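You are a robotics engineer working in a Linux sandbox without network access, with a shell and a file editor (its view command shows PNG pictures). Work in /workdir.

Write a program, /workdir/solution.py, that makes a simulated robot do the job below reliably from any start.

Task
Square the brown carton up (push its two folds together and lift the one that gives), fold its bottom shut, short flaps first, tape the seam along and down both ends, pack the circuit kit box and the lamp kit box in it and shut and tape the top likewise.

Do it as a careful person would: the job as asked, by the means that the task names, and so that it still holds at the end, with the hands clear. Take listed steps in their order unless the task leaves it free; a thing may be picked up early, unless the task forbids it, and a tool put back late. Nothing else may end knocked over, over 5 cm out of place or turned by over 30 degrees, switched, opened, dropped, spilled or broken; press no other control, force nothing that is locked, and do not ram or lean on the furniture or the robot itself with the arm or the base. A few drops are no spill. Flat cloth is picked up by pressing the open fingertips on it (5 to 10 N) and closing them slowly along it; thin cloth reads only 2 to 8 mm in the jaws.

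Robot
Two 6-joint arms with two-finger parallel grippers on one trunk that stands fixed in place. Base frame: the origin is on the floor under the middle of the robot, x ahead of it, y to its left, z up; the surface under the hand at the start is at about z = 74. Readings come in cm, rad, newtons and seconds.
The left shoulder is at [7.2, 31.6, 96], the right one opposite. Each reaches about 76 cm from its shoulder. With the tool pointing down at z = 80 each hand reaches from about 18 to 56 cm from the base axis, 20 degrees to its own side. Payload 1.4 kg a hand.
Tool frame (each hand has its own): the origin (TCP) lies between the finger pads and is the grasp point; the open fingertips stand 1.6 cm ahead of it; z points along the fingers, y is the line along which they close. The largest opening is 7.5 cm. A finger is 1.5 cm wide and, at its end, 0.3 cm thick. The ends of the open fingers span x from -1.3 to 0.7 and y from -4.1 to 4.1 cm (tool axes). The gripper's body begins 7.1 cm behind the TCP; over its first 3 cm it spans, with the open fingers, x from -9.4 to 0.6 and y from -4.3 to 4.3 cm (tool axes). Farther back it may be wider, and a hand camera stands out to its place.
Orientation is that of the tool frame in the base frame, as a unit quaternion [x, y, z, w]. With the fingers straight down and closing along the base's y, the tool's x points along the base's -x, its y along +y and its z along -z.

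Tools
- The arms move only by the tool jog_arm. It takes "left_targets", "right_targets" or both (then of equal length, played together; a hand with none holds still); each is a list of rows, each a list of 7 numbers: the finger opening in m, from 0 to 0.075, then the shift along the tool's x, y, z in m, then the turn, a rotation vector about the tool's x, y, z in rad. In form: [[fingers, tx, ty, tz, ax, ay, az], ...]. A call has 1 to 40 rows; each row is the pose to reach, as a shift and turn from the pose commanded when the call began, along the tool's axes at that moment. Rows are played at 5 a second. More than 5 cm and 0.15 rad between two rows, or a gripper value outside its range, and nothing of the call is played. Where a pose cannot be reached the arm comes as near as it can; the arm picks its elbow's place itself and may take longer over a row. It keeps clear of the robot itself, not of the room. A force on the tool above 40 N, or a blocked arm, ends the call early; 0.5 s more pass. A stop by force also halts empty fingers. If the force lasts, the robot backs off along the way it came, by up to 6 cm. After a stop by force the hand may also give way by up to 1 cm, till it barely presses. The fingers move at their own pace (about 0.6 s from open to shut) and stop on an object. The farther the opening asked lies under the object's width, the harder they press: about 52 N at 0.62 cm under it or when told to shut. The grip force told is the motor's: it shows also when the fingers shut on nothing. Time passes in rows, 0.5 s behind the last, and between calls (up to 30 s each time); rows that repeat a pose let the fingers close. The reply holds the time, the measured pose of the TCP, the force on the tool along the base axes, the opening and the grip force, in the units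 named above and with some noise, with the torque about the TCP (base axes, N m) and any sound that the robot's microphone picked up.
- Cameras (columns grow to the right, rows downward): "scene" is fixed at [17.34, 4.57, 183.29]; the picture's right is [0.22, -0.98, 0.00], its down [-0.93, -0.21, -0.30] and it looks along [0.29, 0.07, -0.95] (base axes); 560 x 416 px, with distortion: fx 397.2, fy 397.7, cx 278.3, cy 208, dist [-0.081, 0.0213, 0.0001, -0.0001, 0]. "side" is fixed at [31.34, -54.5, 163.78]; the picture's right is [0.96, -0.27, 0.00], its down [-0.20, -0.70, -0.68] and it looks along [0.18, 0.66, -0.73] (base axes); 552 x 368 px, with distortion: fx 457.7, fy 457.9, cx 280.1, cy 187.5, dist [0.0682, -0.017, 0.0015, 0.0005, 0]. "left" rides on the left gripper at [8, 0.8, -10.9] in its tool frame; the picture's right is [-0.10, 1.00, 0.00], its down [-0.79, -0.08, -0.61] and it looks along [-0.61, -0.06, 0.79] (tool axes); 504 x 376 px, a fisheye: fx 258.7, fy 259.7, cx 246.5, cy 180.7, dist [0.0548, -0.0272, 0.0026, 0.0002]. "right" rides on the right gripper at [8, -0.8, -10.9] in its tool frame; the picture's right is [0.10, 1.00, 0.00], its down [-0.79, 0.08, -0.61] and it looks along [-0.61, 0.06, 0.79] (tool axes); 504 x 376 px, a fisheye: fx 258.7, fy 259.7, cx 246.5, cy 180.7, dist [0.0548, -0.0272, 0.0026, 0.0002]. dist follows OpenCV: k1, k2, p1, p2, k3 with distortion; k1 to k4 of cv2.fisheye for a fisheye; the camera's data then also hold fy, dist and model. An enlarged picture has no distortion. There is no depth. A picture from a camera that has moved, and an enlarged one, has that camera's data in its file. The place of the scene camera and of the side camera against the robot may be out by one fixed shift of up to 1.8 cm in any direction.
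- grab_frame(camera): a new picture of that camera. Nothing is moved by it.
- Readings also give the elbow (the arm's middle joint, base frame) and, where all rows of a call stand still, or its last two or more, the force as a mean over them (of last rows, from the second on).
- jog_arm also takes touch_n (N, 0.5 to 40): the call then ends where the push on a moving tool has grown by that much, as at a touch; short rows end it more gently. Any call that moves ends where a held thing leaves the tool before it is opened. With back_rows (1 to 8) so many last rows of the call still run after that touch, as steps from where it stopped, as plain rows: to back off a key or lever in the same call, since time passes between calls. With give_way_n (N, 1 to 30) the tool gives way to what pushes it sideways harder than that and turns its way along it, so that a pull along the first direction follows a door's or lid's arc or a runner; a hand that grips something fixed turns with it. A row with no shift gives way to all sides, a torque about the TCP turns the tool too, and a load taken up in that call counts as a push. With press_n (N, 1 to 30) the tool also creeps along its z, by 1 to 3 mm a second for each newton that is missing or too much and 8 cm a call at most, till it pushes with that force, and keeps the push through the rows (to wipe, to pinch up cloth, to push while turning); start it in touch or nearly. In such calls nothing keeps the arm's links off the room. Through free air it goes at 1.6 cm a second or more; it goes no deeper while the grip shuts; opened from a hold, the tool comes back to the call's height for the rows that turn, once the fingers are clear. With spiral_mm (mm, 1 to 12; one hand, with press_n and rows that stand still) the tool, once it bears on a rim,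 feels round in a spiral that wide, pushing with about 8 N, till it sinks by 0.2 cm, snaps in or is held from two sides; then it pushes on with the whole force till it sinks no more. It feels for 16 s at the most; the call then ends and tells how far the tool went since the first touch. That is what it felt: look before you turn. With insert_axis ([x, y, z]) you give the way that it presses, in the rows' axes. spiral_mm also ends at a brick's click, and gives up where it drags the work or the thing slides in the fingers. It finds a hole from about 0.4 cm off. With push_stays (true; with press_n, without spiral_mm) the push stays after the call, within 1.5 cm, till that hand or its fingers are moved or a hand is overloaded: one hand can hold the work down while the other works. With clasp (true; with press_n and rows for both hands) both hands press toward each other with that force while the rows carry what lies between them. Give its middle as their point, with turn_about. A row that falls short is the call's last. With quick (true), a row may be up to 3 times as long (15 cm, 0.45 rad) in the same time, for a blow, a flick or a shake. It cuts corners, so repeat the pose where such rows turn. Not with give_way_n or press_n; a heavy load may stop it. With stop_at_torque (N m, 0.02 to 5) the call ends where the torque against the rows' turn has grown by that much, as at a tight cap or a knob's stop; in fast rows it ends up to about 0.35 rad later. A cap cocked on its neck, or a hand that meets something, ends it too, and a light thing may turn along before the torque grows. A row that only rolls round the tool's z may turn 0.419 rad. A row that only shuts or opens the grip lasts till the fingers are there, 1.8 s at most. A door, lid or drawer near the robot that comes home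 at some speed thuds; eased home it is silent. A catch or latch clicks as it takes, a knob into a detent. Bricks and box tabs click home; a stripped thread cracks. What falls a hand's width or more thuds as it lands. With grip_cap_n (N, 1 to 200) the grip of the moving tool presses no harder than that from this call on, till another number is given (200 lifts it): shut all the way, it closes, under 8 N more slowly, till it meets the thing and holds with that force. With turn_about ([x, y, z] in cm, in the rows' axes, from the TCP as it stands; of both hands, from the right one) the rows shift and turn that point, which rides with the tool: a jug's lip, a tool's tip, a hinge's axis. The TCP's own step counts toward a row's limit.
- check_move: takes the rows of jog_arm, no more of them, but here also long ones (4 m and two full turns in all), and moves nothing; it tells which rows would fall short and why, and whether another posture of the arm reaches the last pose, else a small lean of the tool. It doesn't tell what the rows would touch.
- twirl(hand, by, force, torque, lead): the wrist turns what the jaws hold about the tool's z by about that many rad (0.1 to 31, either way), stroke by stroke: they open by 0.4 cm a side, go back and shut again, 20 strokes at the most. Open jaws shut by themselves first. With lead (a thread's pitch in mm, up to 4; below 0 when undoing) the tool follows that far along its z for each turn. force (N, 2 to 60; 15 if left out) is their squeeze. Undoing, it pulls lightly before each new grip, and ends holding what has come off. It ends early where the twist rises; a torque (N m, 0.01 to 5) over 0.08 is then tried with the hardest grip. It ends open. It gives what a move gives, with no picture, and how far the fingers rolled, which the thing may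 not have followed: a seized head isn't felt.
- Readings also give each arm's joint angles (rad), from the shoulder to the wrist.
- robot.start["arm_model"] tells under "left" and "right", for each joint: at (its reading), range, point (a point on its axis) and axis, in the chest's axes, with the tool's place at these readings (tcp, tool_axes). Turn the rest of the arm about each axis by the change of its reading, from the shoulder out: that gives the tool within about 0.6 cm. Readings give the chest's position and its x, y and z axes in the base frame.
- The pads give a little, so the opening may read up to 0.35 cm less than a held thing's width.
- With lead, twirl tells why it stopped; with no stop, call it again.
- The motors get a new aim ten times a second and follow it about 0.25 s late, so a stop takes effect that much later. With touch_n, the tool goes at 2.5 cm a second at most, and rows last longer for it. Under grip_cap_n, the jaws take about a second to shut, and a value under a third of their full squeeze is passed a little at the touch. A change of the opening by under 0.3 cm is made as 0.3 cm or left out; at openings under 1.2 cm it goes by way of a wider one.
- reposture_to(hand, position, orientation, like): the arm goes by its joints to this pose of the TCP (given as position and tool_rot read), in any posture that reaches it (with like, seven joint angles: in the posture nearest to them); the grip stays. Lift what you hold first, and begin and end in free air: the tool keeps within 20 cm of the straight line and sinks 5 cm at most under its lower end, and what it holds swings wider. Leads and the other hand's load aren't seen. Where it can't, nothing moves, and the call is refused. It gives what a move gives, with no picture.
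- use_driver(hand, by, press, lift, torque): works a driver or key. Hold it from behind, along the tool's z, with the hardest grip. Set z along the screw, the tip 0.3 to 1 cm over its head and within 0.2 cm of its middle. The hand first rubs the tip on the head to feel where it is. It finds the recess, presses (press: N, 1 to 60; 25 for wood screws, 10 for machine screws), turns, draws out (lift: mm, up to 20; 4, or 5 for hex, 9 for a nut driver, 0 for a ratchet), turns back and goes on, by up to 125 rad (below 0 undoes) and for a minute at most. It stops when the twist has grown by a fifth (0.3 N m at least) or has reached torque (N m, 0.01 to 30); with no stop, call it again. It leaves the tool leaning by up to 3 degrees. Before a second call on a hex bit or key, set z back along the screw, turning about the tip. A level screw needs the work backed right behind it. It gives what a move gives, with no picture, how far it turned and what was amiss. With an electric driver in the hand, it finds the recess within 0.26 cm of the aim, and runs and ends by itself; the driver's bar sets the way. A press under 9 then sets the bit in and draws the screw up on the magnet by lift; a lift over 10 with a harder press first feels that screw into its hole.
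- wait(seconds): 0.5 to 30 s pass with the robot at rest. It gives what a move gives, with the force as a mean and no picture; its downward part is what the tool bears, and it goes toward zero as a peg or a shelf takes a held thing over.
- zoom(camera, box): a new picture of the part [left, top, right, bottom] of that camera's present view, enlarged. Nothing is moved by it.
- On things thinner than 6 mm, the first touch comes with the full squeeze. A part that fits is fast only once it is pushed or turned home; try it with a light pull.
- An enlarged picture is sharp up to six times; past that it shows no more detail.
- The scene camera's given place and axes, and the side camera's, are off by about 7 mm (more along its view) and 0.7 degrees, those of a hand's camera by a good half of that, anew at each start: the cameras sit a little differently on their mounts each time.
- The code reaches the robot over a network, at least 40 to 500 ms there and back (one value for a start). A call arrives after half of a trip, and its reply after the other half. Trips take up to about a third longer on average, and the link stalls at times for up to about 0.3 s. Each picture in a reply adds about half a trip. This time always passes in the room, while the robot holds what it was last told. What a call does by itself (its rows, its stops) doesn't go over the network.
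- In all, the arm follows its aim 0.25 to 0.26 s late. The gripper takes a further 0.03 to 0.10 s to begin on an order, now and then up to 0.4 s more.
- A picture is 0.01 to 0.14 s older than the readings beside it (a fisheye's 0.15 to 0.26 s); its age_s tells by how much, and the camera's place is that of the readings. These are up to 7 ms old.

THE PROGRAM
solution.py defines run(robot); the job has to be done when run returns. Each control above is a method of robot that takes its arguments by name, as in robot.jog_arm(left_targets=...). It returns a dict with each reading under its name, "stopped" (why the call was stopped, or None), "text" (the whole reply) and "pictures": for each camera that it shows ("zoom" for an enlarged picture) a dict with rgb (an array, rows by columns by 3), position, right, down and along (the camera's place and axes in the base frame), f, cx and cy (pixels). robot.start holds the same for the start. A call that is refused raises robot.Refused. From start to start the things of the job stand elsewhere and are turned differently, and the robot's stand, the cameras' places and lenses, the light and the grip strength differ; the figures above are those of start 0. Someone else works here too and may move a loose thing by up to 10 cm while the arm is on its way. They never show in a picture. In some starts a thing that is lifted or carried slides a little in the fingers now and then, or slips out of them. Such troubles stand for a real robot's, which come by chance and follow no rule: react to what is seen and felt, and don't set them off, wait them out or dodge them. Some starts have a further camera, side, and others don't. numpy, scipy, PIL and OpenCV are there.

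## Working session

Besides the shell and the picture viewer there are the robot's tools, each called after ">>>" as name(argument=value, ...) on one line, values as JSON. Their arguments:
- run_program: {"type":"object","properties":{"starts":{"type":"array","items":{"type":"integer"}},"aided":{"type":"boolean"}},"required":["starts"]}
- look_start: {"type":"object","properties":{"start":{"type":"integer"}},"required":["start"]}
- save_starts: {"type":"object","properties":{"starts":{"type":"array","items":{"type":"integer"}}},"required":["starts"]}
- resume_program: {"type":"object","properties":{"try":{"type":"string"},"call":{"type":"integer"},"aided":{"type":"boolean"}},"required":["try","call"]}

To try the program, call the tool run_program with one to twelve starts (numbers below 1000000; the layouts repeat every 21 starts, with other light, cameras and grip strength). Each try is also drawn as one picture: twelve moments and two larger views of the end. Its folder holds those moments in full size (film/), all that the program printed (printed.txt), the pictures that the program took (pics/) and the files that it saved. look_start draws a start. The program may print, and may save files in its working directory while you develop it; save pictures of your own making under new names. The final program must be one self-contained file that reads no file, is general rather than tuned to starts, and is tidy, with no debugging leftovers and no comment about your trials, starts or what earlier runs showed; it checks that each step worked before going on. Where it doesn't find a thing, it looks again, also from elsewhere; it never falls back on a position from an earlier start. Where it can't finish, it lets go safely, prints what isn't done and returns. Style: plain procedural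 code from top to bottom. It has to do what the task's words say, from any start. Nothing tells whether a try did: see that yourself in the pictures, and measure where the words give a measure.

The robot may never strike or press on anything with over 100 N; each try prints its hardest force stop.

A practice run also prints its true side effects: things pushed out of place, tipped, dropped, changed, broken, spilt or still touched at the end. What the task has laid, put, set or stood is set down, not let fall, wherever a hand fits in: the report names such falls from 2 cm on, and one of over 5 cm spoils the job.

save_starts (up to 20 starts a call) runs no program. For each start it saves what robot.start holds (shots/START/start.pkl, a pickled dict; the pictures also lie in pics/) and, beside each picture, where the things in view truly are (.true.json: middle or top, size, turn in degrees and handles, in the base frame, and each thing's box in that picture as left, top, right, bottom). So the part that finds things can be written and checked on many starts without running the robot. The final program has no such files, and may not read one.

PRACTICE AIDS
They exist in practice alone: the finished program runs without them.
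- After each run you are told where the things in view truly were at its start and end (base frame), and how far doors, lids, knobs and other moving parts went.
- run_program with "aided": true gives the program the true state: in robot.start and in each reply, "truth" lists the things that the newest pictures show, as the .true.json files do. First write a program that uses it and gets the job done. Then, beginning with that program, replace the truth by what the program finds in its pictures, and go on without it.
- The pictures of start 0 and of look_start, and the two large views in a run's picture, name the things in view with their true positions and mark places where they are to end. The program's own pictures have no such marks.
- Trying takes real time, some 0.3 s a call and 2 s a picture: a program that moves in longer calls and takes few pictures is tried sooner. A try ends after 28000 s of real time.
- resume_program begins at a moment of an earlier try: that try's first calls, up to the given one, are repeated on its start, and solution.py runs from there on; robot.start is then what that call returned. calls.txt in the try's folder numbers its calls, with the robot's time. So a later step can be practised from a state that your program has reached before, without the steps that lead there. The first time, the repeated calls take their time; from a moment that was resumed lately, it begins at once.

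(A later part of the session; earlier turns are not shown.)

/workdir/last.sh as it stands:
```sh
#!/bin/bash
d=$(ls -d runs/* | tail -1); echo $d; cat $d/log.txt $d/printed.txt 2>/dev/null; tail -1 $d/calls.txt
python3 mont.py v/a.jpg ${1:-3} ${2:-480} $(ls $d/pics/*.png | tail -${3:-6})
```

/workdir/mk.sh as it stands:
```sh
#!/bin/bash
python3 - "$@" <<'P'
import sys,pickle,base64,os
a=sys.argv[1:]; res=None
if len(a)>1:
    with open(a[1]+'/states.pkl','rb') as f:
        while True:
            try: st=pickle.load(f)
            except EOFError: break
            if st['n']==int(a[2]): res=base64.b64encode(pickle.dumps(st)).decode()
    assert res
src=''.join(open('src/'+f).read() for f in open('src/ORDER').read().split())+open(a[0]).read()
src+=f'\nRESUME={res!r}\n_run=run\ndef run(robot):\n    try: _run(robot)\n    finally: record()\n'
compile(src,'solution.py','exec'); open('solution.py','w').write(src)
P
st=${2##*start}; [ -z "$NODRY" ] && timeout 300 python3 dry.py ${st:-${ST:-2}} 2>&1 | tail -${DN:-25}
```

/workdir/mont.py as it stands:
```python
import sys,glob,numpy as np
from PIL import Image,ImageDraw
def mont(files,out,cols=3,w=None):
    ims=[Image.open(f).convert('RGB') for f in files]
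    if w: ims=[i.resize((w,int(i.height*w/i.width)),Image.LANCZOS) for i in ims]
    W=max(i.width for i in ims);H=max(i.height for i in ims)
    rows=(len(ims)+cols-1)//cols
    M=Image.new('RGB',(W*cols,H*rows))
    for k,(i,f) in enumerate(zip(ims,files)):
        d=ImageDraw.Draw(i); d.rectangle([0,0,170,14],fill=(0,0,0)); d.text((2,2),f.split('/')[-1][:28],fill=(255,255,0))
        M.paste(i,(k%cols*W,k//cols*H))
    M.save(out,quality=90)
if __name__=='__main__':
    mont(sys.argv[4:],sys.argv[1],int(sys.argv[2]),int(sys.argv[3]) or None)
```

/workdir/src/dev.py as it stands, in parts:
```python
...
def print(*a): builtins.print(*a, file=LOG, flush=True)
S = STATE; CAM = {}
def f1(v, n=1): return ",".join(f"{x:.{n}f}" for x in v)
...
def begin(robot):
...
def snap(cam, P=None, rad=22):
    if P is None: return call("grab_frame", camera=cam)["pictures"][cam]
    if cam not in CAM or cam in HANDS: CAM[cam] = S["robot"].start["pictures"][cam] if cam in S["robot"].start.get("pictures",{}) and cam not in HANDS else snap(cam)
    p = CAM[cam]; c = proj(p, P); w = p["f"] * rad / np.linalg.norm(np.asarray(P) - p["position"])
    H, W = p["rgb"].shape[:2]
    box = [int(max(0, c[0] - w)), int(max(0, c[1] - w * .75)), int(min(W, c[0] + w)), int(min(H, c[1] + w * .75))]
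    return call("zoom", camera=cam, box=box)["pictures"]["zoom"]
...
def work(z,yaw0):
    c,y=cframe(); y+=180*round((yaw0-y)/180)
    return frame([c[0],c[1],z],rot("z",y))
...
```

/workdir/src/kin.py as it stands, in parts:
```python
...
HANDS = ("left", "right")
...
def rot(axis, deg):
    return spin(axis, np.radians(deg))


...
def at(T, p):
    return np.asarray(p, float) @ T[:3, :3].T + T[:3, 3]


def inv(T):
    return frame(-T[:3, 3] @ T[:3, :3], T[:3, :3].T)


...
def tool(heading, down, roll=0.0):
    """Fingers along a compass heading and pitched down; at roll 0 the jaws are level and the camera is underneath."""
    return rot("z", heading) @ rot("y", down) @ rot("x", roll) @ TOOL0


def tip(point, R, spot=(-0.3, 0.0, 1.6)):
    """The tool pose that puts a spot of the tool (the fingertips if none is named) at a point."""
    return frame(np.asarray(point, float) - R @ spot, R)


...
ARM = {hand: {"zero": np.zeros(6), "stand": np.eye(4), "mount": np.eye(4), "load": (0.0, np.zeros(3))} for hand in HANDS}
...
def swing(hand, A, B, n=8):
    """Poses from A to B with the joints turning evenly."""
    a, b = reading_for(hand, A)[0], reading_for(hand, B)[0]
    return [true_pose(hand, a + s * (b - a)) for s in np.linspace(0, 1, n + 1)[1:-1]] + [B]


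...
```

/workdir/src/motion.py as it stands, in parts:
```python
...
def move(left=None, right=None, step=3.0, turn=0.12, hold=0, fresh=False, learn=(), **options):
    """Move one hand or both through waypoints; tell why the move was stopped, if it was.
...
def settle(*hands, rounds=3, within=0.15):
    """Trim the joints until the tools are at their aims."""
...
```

```bash
cd /workdir && cat $(ls -d runs/* | tail -1)/log.txt | grep -v '^!!'
```

```text
14 {}
193 clasped tips 87.3,88.0 walls 86.6 87.0 span 10.1 F -5,16,1 3,-15,-1
194 up tips 88.4,89.4 walls 86.6 87.4 span 10.1 F -5,14,-6 4,-13,-2
195 up tips 89.8,91.0 walls 86.6 87.4 span 10.1 F -5,14,-6 4,-14,-2
196 down tips 88.4,90.0 walls 86.6 87.6 span 10.1 F -1,12,4 3,-12,3
197 f9 tips 88.4,89.8 walls 86.6 87.6 span 10.1 F -1,8,2 -0,-8,1
198 f6 tips 88.4,89.7 walls 86.6 87.6 span 10.1 F 2,6,-1 -1,-6,0
199 f3 tips 88.4,89.7 walls 86.6 87.5 span 10.1 F 0,3,1 -4,-4,-0
14 {'g': 2.5}
204 clasped tips 87.3,87.9 walls 86.6 86.8 span 10.1 F -8,19,-0 2,-15,-2
205 up tips 88.5,89.2 walls 86.6 86.9 span 10.1 F -4,16,-5 3,-17,-2
206 up tips 90.0,90.8 walls 86.6 86.9 span 10.1 F -4,16,-5 4,-15,-3
207 down tips 88.7,89.7 walls 86.6 87.1 span 10.1 F -2,14,3 2,-13,2
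208 f9 tips 88.5,89.6 walls 86.6 87.1 span 10.1 F -1,12,3 -2,-10,-1
209 f6 tips 88.6,89.6 walls 86.6 87.1 span 10.1 F -2,7,3 0,-7,1
210 f3 tips 88.6,89.4 walls 86.6 87.0 span 10.1 F -1,4,3 7,-8,-1
24 {}
215 clasped tips 87.4,88.0 walls 86.6 87.1 span 10.1 F -8,24,-2 10,-24,-1
216 up tips 88.5,89.5 walls 86.6 87.6 span 10.1 F -9,22,-7 7,-21,-1
217 up tips 90.0,90.9 walls 86.6 87.6 span 10.1 F -8,22,-7 8,-20,-2
218 down tips 88.0,90.2 walls 86.5 88.7 span 10.1 F -4,20,1 6,-18,5
219 f9 tips 88.2,89.8 walls 86.6 88.2 span 10.0 F -1,9,1 0,-8,0
220 f6 tips 88.4,89.8 walls 86.6 88.1 span 10.0 F -4,10,-3 -2,-5,1
221 f3 tips 88.5,89.6 walls 86.6 87.6 span 10.1 F -1,5,-0 -2,-5,-0
```

```bash
cd /workdir && cat > e39.py <<'E'
def clasp(W, s, z, out=0.0, force=0.0,pl=30,tl=30,g=0):
    return {"left": (W @ tip([s, -(7.7 + out), z - W[2, 3]], rot("y",pl)@tool(90, tl)), g, force * W[:3, 1]),
            "right": (W @ tip([s, 7.7 + out, z - W[2, 3]], tool(-120, 30)), 0, -force * W[:3, 1])}
def both(ways):
    return {hand: [way[hand] for way in ways] for hand in HANDS}
def tell(tag):
    T=S['truth']; a,b=T['brown carton'],T['brown carton back wall']; L,R=ARM['left'],ARM['right']
    print(S['n'],tag,'tips',f1([at(x['pose'],[-.3,0,1.6])[2] for x in (L,R)]),'walls',a['centre'][2],b['centre'][2],'span %.1f'%np.diff(a['foot_top_z'])[0],'F',f1(L['force'],0),f1(R['force'],0),'y',f1([at(inv(work(91.9,189))@x['pose'],[-.3,0,1.6])[1] for x in (L,R)]))
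def run(robot):
    begin(robot); z0=87.5
    for F,k in ((12,dict(pl=0,tl=25,g=6)),(12,dict(pl=-45,tl=25,g=0)),(12,dict(pl=-75,tl=5,g=0)),(12,dict(pl=-105,tl=-12,g=0))):
        W=work(91.9,189); print(F,k)
        a=clasp(W,0,z0,3,**k); move(**{h:[(T,a[h][1]) for T in swing(h,ARM[h]['aim'],a[h][0],4)] for h in HANDS},fresh=True)
        move(**both([clasp(W,0,z0,1,**k)]),hold=1,fresh=True); settle(*HANDS,rounds=1,within=.3)
        move(**both([clasp(W,0,z0,0,**k),clasp(W,0,z0,0,F,**k)]),step=.6,hold=2); tell('clasped')
        for dz in (1,2,3):
            move(**both([clasp(W,0,z0+dz,0,F,**k)]),step=.5,hold=1); tell('up')
        snap('scene',at(W,[0,-8,-3]),7)
        move(**both([clasp(W,0,z0+1,0,F,**k),clasp(W,0,z0,0,0,**k),clasp(W,0,z0,3,**k)]),step=.6)
E
./mk.sh e39.py runs/060_start2 189
```

```text
!! [213] left margin 4.3 clear 7.8 [-18.  51. 132. -84. -51. -99.]
!! [214] left margin 6.0 clear 7.8 [-20.  51. 130. -82. -48. -99.]
!! [215] left margin 6.4 clear 7.8 [-21.  51. 129. -82. -47. -99.]
!! [216] left margin 7.4 clear 8.1 [-22.  51. 129. -81. -46. -99.]
!! [220] left margin 4.3 clear 7.8 [-18.  51. 132. -84. -51. -99.]
dry ok, calls to 221
```

>>> resume_program(try="runs/060_start2", call=189, aided=true)

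```text
start 2: the program ran to its end; ended at 437 s after 36 calls; force stops 0; side effects: none; picture: runs/063_start2/film.png
truly, at the start (base frame, cm): brown carton middle [48.0, 4.7, 74.2], turned -104.0 degrees; circuit kit box middle [49.1, 32.3, 77.2], turned 18.0 degrees; brown carton inside top [43.6, 5.8, 81.8], turned -104.0 degrees; lamp kit box middle [45.8, 46.6, 77.2], turned -130.0 degrees; red tape gun middle [54.0, -29.7, 76.9], turned 16.0 degrees; brown carton right bottom flap middle [35.2, -11.1, 74.4], turned to -0.0 degrees (shut 90.0, open 0.0); brown carton right wall middle [43.4, -13.2, 74.4], turned to 2.0 degrees (shut 90.0, open 0.0); brown carton back bottom flap middle [35.7, -7.6, 75.1], turned to 0.0 degrees (shut 90.0, open 0.0); brown carton back wall middle [44.3, -9.8, 75.1], turned to 178.0 degrees (shut 90.0, open 0.0); brown carton back top flap middle [52.9, -12.0, 75.1], turned to 0.0 degrees (shut 90.0, open 0.0); scrap tray middle [56.5, -63.0, 75.5], turned -90.0 degrees
truly, at the end (base frame, cm): brown carton middle [41.3, -1.8, 86.6], turned -167.0 degrees; circuit kit box middle [49.1, 32.3, 77.2], turned 18.0 degrees; brown carton inside top [43.0, -9.2, 91.1], turned -167.0 degrees; lamp kit box middle [45.8, 46.6, 77.2], turned -130.0 degrees; brown carton back wall middle [44.4, -16.8, 86.6], turned to 91.5 degrees (shut 90.0, open 0.0); brown carton back bottom flap middle [43.5, -13.1, 91.7], turned to 89.7 degrees (shut 90.0, open 0.0); brown carton front bottom flap middle [42.2, -5.5, 91.7], turned to 89.9 degrees (shut 90.0, open 0.0); brown carton front top flap middle [41.4, -1.8, 77.8], turned to 0.3 degrees (shut 90.0, open 0.0); brown carton back top flap middle [44.4, -16.8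, 77.8], turned to 0.7 degrees (shut 90.0, open 0.0); brown carton right bottom flap middle [35.7, -11.0, 91.3], turned to 89.7 degrees (shut 90.0, open 0.0); brown carton right wall middle [32.0, -11.8, 86.6], turned to 88.5 degrees (shut 90.0, open 0.0); brown carton left bottom flap middle [50.0, -7.6, 91.3], turned to 89.7 degrees (shut 90.0, open 0.0); brown carton right top flap middle [32.0, -11.7, 78.2], turned to 0.0 degrees (shut 90.0, open 0.0); red tape gun middle [54.0, -29.9, 76.9], turned 17.0 degrees; brown carton left top flap middle [53.8, -6.8, 78.2], turned to 0.0 degrees (shut 90.0, open 0.0); carton leaflet middle [76.5, 13.9, 87.3], turned -89.0 degrees
truly, parts that move: brown carton right bottom flap turns from 90 (shut) to 0 (open) degrees: -0 at the start, -0 to 90 on the way, 89.7 at the end; brown carton right wall turns from 90 (shut) to 0 (open) degrees: 2 at the start, 2 to 88.5 on the way, 88.5 at the end; brown carton back bottom flap turns from 90 (shut) to 0 (open) degrees: 0 at the start, 0 to 89.9 on the way, 89.7 at the end; brown carton back wall turns from 90 (shut) to 0 (open) degrees: 178 at the start, 91.5 to 178 on the way, 91.5 at the end; brown carton back top flap turns from 90 (shut) to 0 (open) degrees: 0 at the start, 0 to 1 on the way, 0.7 at the end; brown carton front bottom flap turns from 90 (shut) to 0 (open) degrees: 90.3 at the start, 89.9 to 90.3 on the way, 89.9 at the end; brown carton left bottom flap turns from 90 (shut) to 0 (open) degrees: 90 at the start, 89.7 to 90 on the way, 89.7 at the end; brown carton front top flap turns from 90 (shut) to 0 (open) degrees: -0.4 at the start, -0.5 to 0.3 on the way, 0.3 at the end
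```

```bash
cd /workdir && ./last.sh 4 400 4 2>&1 | grep -v '^ *File\|^    [a-zW~]\|^ *$\|^!!'
```

```text
runs/063_start2
12 {'pl': 0, 'tl': 25, 'g': 6}
193 clasped tips 87.5,87.4 walls 86.6 86.8 span 10.1 F -8,14,1 -2,-12,-1 y -7.6,7.8
194 up tips 88.0,88.3 walls 86.6 87.6 span 10.1 F -3,11,-6 3,-11,-4 y -7.7,7.7
195 up tips 89.0,89.3 walls 87.3 88.5 span 11.5 F -5,10,-5 3,-10,-4 y -7.7,7.7
196 up tips 90.0,90.3 walls 88.1 89.4 span 13.4 F -4,10,-5 4,-10,-4 y -7.7,7.7
12 {'pl': -45, 'tl': 25, 'g': 0}
202 clasped tips 87.4,87.6 walls 86.6 86.6 span 10.1 F -7,13,1 3,-12,-2 y -7.7,7.8
203 up tips 87.9,88.6 walls 86.6 87.7 span 10.1 F -2,11,-3 3,-11,-2 y -7.7,7.8
204 up tips 88.9,89.5 walls 87.0 88.5 span 11.0 F -4,10,-5 3,-11,-3 y -7.8,7.6
205 up tips 89.9,90.6 walls 87.9 89.6 span 13.0 F -3,11,-6 4,-11,-3 y -7.8,7.6
12 {'pl': -75, 'tl': 5, 'g': 0}
211 clasped tips 87.6,87.5 walls 86.6 86.8 span 10.1 F -0,12,2 -1,-12,-1 y -7.6,7.8
212 up tips 88.0,88.3 walls 87.0 87.4 span 10.5 F 1,10,-5 4,-10,-3 y -7.5,7.8
213 up tips 89.0,89.3 walls 87.9 88.5 span 10.4 F 1,10,-6 3,-12,-4 y -7.6,7.8
214 up tips 89.9,90.4 walls 88.8 89.5 span 10.5 F 1,10,-6 4,-12,-3 y -7.6,7.8
12 {'pl': -105, 'tl': -12, 'g': 0}
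220 clasped tips 87.3,87.4 walls 86.7 86.8 span 10.1 F -2,12,2 3,-12,-3 y -7.7,7.8
221 up tips 88.6,88.4 walls 88.0 87.8 span 10.5 F -0,10,-4 4,-12,-4 y -7.6,7.8
222 up tips 90.0,89.3 walls 89.3 88.7 span 10.9 F 0,10,-4 3,-11,-4 y -7.6,7.9
223 up tips 91.6,90.2 walls 91.0 89.6 span 11.0 F -1,10,-5 4,-12,-5 y -7.5,7.9
225 436.9 s jog_arm
```

View /workdir/v/a.jpg

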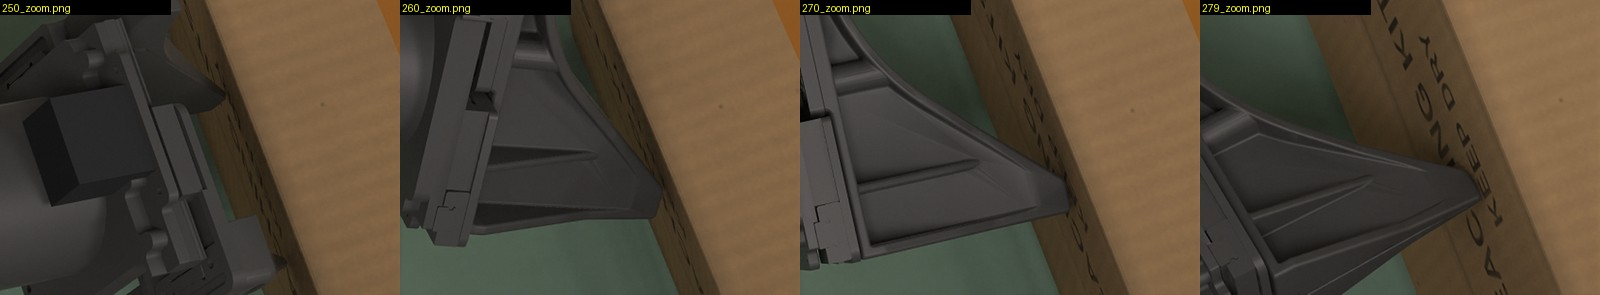

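```bash
cd /workdir && ls && cat mk.sh last.sh && cat src/ORDER && wc -l src/*
```

```text
ba1.py
ba2.py
ba3.py
ba4.py
ba5.py
dry.py
e26.py
e27.py
e28.py
e29.py
e30.py
e31.py
e32.py
e33.py
e34.py
e35.py
e36.py
e37.py
e38.py
e39.py
last.sh
lay.py
mk.sh
mont.py
old
pics
rect.py
runs
s1.py
sheet.py
shots
solution.py
src
start0
top.py
v
#!/bin/bash
python3 - "$@" <<'P'
import sys,pickle,base64,os
a=sys.argv[1:]; res=None
if len(a)>1:
    with open(a[1]+'/states.pkl','rb') as f:
        while True:
            try: st=pickle.load(f)
            except EOFError: break
            if st['n']==int(a[2]): res=base64.b64encode(pickle.dumps(st)).decode()
    assert res
src=''.join(open('src/'+f).read() for f in open('src/ORDER').read().split())+open(a[0]).read()
src+=f'\nRESUME={res!r}\n_run=run\ndef run(robot):\n    try: _run(robot)\n    finally: record()\n'
compile(src,'solution.py','exec'); open('solution.py','w').write(src)
P
st=${2##*start}; [ -z "$NODRY" ] && timeout 300 python3 dry.py ${st:-${ST:-2}} 2>&1 | tail -${DN:-25}
#!/bin/bash
d=$(ls -d runs/* | tail -1); echo $d; cat $d/log.txt $d/printed.txt 2>/dev/null; tail -1 $d/calls.txt
python3 mont.py v/a.jpg ${1:-3} ${2:-480} $(ls $d/pics/*.png | tail -${3:-6})
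kin.py motion.py dev.py steps.py
    1 src/ORDER
  119 src/dev.py
  198 src/kin.py
  143 src/motion.py
   83 src/steps.py
  544 total
```

```bash
cd /workdir && cat src/kin.py src/motion.py
```

```text
import re

import cv2
import numpy as np
from scipy.spatial.transform import Rotation

# All lengths are in cm. Poses are 4 x 4 matrices in the base frame.
HANDS = ("left", "right")
UP = np.array([0.0, 0.0, 1.0])
TABLE = 74.0
BASE = {"left": np.array([6.0, 30.0, 96.0]), "right": np.array([6.0, -30.0, 96.0])}
WRIST = np.array([-4.4, 0.0, -16.63])
TOOL0 = np.array([[0.0, 0, 1], [0, 1, 0], [-1, 0, 0]])
LOW = np.array([-2.57, -1.53, 0.33, -1.53, -1.53, -2.05])
HIGH = np.array([2.57, 2.05, 3.045, 1.53, 1.53, 2.05])
STIFF = np.array([250.0, 350.0, 350.0, 17.0, 15.0, 15.0])
FLEX = np.radians([0.0, 0.04, 0.035, 0.3, 0.2, 2.5])


# ---------------------------------------------------------------- geometry

def unit(v):
    return np.asarray(v, float) / np.linalg.norm(v)


def cross(a, b):
    return np.array([a[1] * b[2] - a[2] * b[1], a[2] * b[0] - a[0] * b[2], a[0] * b[1] - a[1] * b[0]])


def spin(axis, rad):
    c, s = np.cos(rad), np.sin(rad)
    return np.array([[[1, 0, 0], [0, c, -s], [0, s, c]], [[c, 0, s], [0, 1, 0], [-s, 0, c]], [[c, -s, 0], [s, c, 0], [0, 0, 1]]]["xyz".index(axis)])


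def rot(axis, deg):
    return spin(axis, np.radians(deg))


def frame(p, R=np.eye(3)):
    T = np.eye(4)
    T[:3, :3], T[:3, 3] = R, p
    return T


def twist(v):
    """The pose of a shift and a rotation vector."""
    return frame(v[:3], cv2.Rodrigues(np.array(v[3:6], float))[0])


def turn_of(R):
    return Rotation.from_matrix(R[:3, :3]).as_rotvec()


def at(T, p):
    return np.asarray(p, float) @ T[:3, :3].T + T[:3, 3]


def inv(T):
    return frame(-T[:3, 3] @ T[:3, :3], T[:3, :3].T)


def blend(A, B, s):
    R = A[:3, :3] @ cv2.Rodrigues(s * turn_of(inv(A) @ B))[0]
    return frame(A[:3, 3] + s * (B[:3, 3] - A[:3, 3]), R)


def apart(A, B):
    cosine = (np.trace(A[:3, :3].T @ B[:3, :3]) - 1) / 2
    return np.linalg.norm(A[:3, 3] - B[:3, 3]), np.arccos(np.clip(cosine, -1, 1))


def tool(heading, down, roll=0.0):
    """Fingers along a compass heading and pitched down; at roll 0 the jaws are level and the camera is underneath."""
    return rot("z", heading) @ rot("y", down) @ rot("x", roll) @ TOOL0


def tip(point, R, spot=(-0.3, 0.0, 1.6)):
    """The tool pose that puts a spot of the tool (the fingertips if none is named) at a point."""
    return frame(np.asarray(point, float) - R @ spot, R)


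# ---------------------------------------------------------------- arm model

def chain(hand, q):
    """Points on the six joint axes, the axes and the tool pose, for joint angles q."""
    R1 = spin("z", q[0])
    R2 = R1 @ spin("y", q[1])
    R3 = R2 @ spin("y", q[2] - np.pi / 2)
    R4 = R3 @ spin("y", q[3])
    R5 = R4 @ spin("z", q[4])
    R = R5 @ spin("x", q[5]) @ TOOL0
    shoulder = BASE[hand] + 2 * R1[:, 0]
    elbow = shoulder + 26.4 * R2[:, 2]
    cuff = elbow + R3 @ [24.5, 0, 6]
    wrist = cuff + 7.4 * R4[:, 0]
    points = np.array([BASE[hand], shoulder, elbow, cuff, wrist, wrist])
    axes = np.array([UP, R1[:, 1], R1[:, 1], R1[:, 1], R4[:, 2], R5[:, 0]])
    return points, axes, frame(wrist - R @ WRIST, R)


def joints(hand, T):
    """Joint angles for a tool pose, and the reach to spare."""
    w = at(T, WRIST) - BASE[hand]
    a1 = np.arctan2(w[1], w[0])
    M = spin("z", -a1) @ T[:3, :3] @ TOOL0.T
    a5 = np.arcsin(np.clip(M[1, 0], -1, 1))
    pitch = np.arctan2(-M[2, 0], M[0, 0])
    a6 = np.arctan2(-M[1, 2], M[1, 1])
    r = np.hypot(w[0], w[1]) - 2.0 - 7.4 * np.cos(pitch)
    h = w[2] + 7.4 * np.sin(pitch)
    d = np.hypot(r, h)
    upper, fore = 26.4, np.hypot(24.5, 6.0)
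    bend = np.arccos(np.clip((d * d - upper * upper - fore * fore) / (2 * upper * fore), -1, 1))
    a2 = np.arctan2(r, h) - np.arctan2(fore * np.sin(bend), upper + fore * np.cos(bend))
    a3 = bend + np.arctan2(6.0, 24.5)
    a4 = (pitch - (a2 + a3 - np.pi / 2) + np.pi) % (2 * np.pi) - np.pi
    return np.array([a1, a2, a3, a4, a5, a6]), upper + fore - d


def torques(points, axes, force, point):
    """Joint torques (N m) of a force (N) at a point."""
    return np.einsum("ij,ij->i", axes, np.cross(point - points, force)) / 100


def droop(hand, q):
    """How far the arm's own weight bends each joint behind its reading."""
    P, A, T = chain(hand, q)
    masses = [((P[1] + P[2]) / 2, 1.2), ((P[2] + P[3]) / 2, 1.0), ((P[3] + P[4]) / 2, 0.45), (P[4] + 3 * A[5], 0.4), (at(T, [-4, 0, -9]), 0.7)]
    return FLEX * sum(torques(P, A, -9.8 * kg * UP, p) * (np.arange(6) <= link + 1) for link, (p, kg) in enumerate(masses))


ARM = {hand: {"zero": np.zeros(6), "stand": np.eye(4), "mount": np.eye(4), "load": (0.0, np.zeros(3))} for hand in HANDS}


def true_pose(hand, q):
    """Where the tool is when the joints read q."""
    return ARM[hand]["stand"] @ chain(hand, q + ARM[hand]["zero"] + droop(hand, q))[2]


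def reading_for(hand, T):
    """What the joints read when the tool is at T, and the reach to spare."""
    q, spare = joints(hand, inv(ARM[hand]["stand"]) @ T)
    q = q - ARM[hand]["zero"]
    return q - droop(hand, q), spare


def margin(hand, T):
    """Room to the nearest joint limit in degrees; a centimetre of spare reach counts as 5."""
    q, spare = joints(hand, inv(ARM[hand]["stand"]) @ T)
    q = q - ARM[hand]["zero"]
    return min(np.degrees(min((q - LOW).min(), (HIGH - q).min())), 5 * spare)


def swing(hand, A, B, n=8):
    """Poses from A to B with the joints turning evenly."""
    a, b = reading_for(hand, A)[0], reading_for(hand, B)[0]
    return [true_pose(hand, a + s * (b - a)) for s in np.linspace(0, 1, n + 1)[1:-1]] + [B]


def aside(hand, T, deg):
    """A pose swung about the arm's first joint."""
    return frame(BASE[hand], rot("z", deg)) @ frame(-BASE[hand]) @ T


def balls(hand, T, gap):
    """The hand, its camera and the forearm as rows of x, y, z and radius."""
    finger = [(-0.3, 1.0, 0.6), (-0.6, -0.5, 0.8), (-0.3, -2.5, 0.9), (-2.2, -2.5, 0.9), (-0.5, -5, 1.1), (-3, -5, 1.1),
              (-5, -5.5, 1.1), (-8.3, -7.3, 1.1), (-4.4, -7.3, 1.1), (-0.5, -7.3, 1.1)]
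    side = 0.8 if hand == "left" else -0.8
    B = [[x, s * (gap / 2 + r - 0.4), z, r] for s in (-1, 1) for x, z, r in finger]
    B += [[x, y, -8.8, 1.5] for x in (-8, -4.4, -0.8) for y in (-2.9, 0, 2.9)]
    B += [[-4.4, 0, z, 3.2] for z in (-12, -16, -19.5)]
    B = np.array(B + [[2, side, -11.3, 0.7], [5, side, -11.3, 0.7], [8.6, side, -11.4, 1.7]])
    B[:, :3] = at(T, B[:, :3])
    P, A, _ = chain(hand, joints(hand, T)[0])
    arm = [[*(P[4] + 6 * A[4]), 3.5], [*P[3], 4.0]] + [[*(P[3] + s * (P[2] - P[3])), 3.8] for s in (0.25, 0.5, 0.75, 1)]
    return np.vstack([B, arm])


def gap_to(B, box, half):
    """Distance from each ball to a box with that pose and those half sizes."""
    q = np.abs(at(inv(box), B[:, :3])) - half
    return np.linalg.norm(np.maximum(q, 0), axis=1) + np.minimum(q.max(1), 0) - B[:, 3]


def hand_gap(left, right, left_gap=0.0, right_gap=0.0):
    A, B = balls("left", left, left_gap), balls("right", right, right_gap)
    return (np.linalg.norm(A[:, None, :3] - B[None, :, :3], axis=2) - A[:, None, 3] - B[None, :, 3]).min()


BEAM = (frame([3, 0, 85]), np.array([13.5, 44, 4.5]))


def clear(hand, T, gap, boxes=()):
    """Room between an arm and the table, the robot's own beam and the given boxes."""
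    B = balls(hand, T, gap)
    return min([(B[:, 2] - B[:, 3] - TABLE).min()] + [gap_to(B, *box).min() for box in [BEAM, *boxes]])


# ---------------------------------------------------------------- moving

STATE = {}
NO_PUSH = (np.zeros(3), np.array([0.0, 0.0, 1.6]))


def note(reply):
    """Keep the readings of a reply."""
    STATE["heard"] = STATE.get("heard", "") + str(reply.get("heard") or "")
    for hand, arm in ARM.items():
        if hand + "_position" in reply:
            arm["read"] = frame(reply[hand + "_position"], Rotation.from_quat(reply[hand + "_tool_rot"]).as_matrix())
            arm["q"] = joints(hand, arm["read"])[0]
            arm["pose"] = true_pose(hand, arm["q"])
            arm["force"] = np.array(reply[hand + "_force"])
            arm["gap"] = reply[hand + "_finger_gap"]
    return reply


def call(name, **arguments):
    return note(getattr(STATE["robot"], name)(**arguments))


def adopt(hand):
    """Take the measured pose as the commanded one."""
    arm = ARM[hand]
    arm.update(sent=arm["read"], aim=arm["pose"], trim=np.zeros(6), lead=np.zeros(6), push=NO_PUSH)


def resync(hand, T=None):
    """Give the controller an absolute pose, so that what it was told last is known again."""
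    arm = ARM[hand]
    T = arm["pose"] if T is None else T
    carried = lead(hand, T, *NO_PUSH)
    sent = chain(hand, np.clip(reading_for(hand, T)[0] + carried, LOW, HIGH))[2]
    call("reposture_to", hand=hand, position=sent[:3, 3].tolist(), orientation=Rotation.from_matrix(sent[:3, :3]).as_quat().tolist())
    arm.update(sent=sent, aim=T, trim=np.zeros(6), lead=carried, push=NO_PUSH)


def lead(hand, T, force, spot):
    """How far each soft joint has to be told beyond its place to bear its load and to exert a force with a spot of the tool."""
    P, A, _ = chain(hand, joints(hand, T)[0])
    weight, centre = ARM[hand]["load"]
    return (torques(P, A, force, at(T, spot)) + torques(P, A, weight * UP, at(T, centre))) / STIFF


def lag(hand):
    """How far each joint is from where the aim needs it, leaving out the direction in which the tool pushes."""
    arm = ARM[hand]
    force, spot = arm["push"]
    along = force / max(np.linalg.norm(force), 1e-9)
    short = along * (along @ (at(arm["pose"], spot) - at(arm["aim"], spot)))
    return reading_for(hand, frame(short) @ arm["aim"])[0] - arm["q"]


def move(left=None, right=None, step=3.0, turn=0.12, hold=0, fresh=False, learn=(), **options):
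    """Move one hand or both through waypoints; tell why the move was stopped, if it was.

    A waypoint is a pose, (pose, opening), (pose, opening, force) or (pose, opening, force, spot of the tool that exerts
    it); an opening of None stays as it is. The hands reach their n-th waypoints together. The hands named in learn add
    their present lag to a trim of their joints, which lasts until a move is fresh.
    """
    ways = {hand: way if isinstance(way, list) else [way] for hand, way in zip(HANDS, (left, right)) if way is not None}
    count = max(map(len, ways.values()))
    knots = {}
    for hand, way in ways.items():
        arm = ARM[hand]
        trim = np.clip(arm["trim"] + lag(hand), -0.2, 0.2) if hand in learn else arm["trim"]
        knots[hand] = [{key: arm[key] for key in ("aim", "grip", "lead", "trim")}]
        for i, point in enumerate(way + way[-1:] * (count - len(way))):
            point = point if isinstance(point, tuple) else (point,)
            pose, grip, force, spot = point + (None, *NO_PUSH)[len(point) - 1:]
            knots[hand].append({"aim": pose, "grip": knots[hand][-1]["grip"] if grip is None else grip, "push": (force, spot),
                                "lead": lead(hand, pose, force, spot), "trim": trim * (1 - fresh * (i + 1) / count)})
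    path = {hand: [] for hand in knots}
    for i in range(count):
        parts = 1
        for a, b in (k[i:i + 2] for k in knots.values()):
            far, angle = apart(a["aim"], b["aim"])
            more = np.abs(a["lead"] + a["trim"] - b["lead"] - b["trim"]) @ [50, 50, 40, 25, 18, 5]
            parts = max(parts, int(np.ceil((far + more / 3) / step)), int(np.ceil((angle + more / 25) / turn)))
        for hand, k in knots.items():
            for s in np.arange(1, parts + 1) / parts:
                row = {key: k[i][key] + s * (k[i + 1][key] - k[i][key]) for key in ("grip", "lead", "trim")}
                row.update(aim=blend(k[i]["aim"], k[i + 1]["aim"], s), push=k[i + 1]["push"])
                row["sent"] = chain(hand, np.clip(reading_for(hand, row["aim"])[0] + row["lead"] + row["trim"], LOW, HIGH))[2]
                path[hand].append(row)
    for rows in path.values():
        rows += rows[-1:] * hold
    return play(path, options)


def play(path, options):
    """Send the rows of a path, in as many calls as it takes."""
    done, total = 0, len(next(iter(path.values())))
    while done < total:
        targets, first = {}, {hand: {key: ARM[hand][key] for key in rows[0]} for hand, rows in path.items()}
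        for hand, rows in path.items():
            steps = [(row["grip"], inv(ARM[hand]["sent"]) @ row["sent"]) for row in rows[done:done + 40]]
            targets[hand + "_targets"] = [[float(np.clip(grip, 0, 7.5)) / 100, *(D[:3, 3] / 100).tolist(), *turn_of(D).tolist()] for grip, D in steps]
        stopped = call("jog_arm", **targets, **options)["stopped"]
        if not stopped:
            done = min(done + 40, total)
            for hand, rows in path.items():
                ARM[hand].update(rows[done - 1])
            continue
        found = re.search(r"row (\d+)", stopped)
        reached = min(done + (int(found.group(1)) if found else 1), total)
        for hand, rows in path.items():
            arm = ARM[hand]
            line = [first[hand]] + rows[done:reached]
            passed = [blend(a["sent"], b["sent"], s) for a, b in zip(line, line[1:]) for s in np.linspace(0, 1, 6)]
            sent = min(passed, key=lambda T: np.dot(apart(T, arm["read"]), [1, 10]))
            if "measured one" in stopped and (len(path) == 1 or hand + " hand" in stopped):
                sent = arm["read"]
            arm.update(sent=sent, aim=true_pose(hand, joints(hand, sent)[0]), trim=np.zeros(6), lead=np.zeros(6), push=NO_PUSH, grip=rows[reached - 1]["grip"])
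        if "held thing left" not in stopped:
            return stopped
        done = reached
    return None


def miss(hand):
    """How far the tool is from its aim."""
    return ARM[hand]["pose"][:3, 3] - ARM[hand]["aim"][:3, 3]


def settle(*hands, rounds=3, within=0.15):
    """Trim the joints until the tools are at their aims."""
    for _ in range(rounds):
        ways = {}
        for hand in hands:
            arm = ARM[hand]
            if np.dot(apart(arm["pose"], true_pose(hand, arm["q"] + lag(hand))), [1, 6]) > within:
                ways[hand] = (arm["aim"], None, *arm["push"])
        if not ways or move(**ways, step=1.0, hold=1, learn=hands):
            break


def shifted(hand, by):
    return frame(by) @ ARM[hand]["aim"]
```

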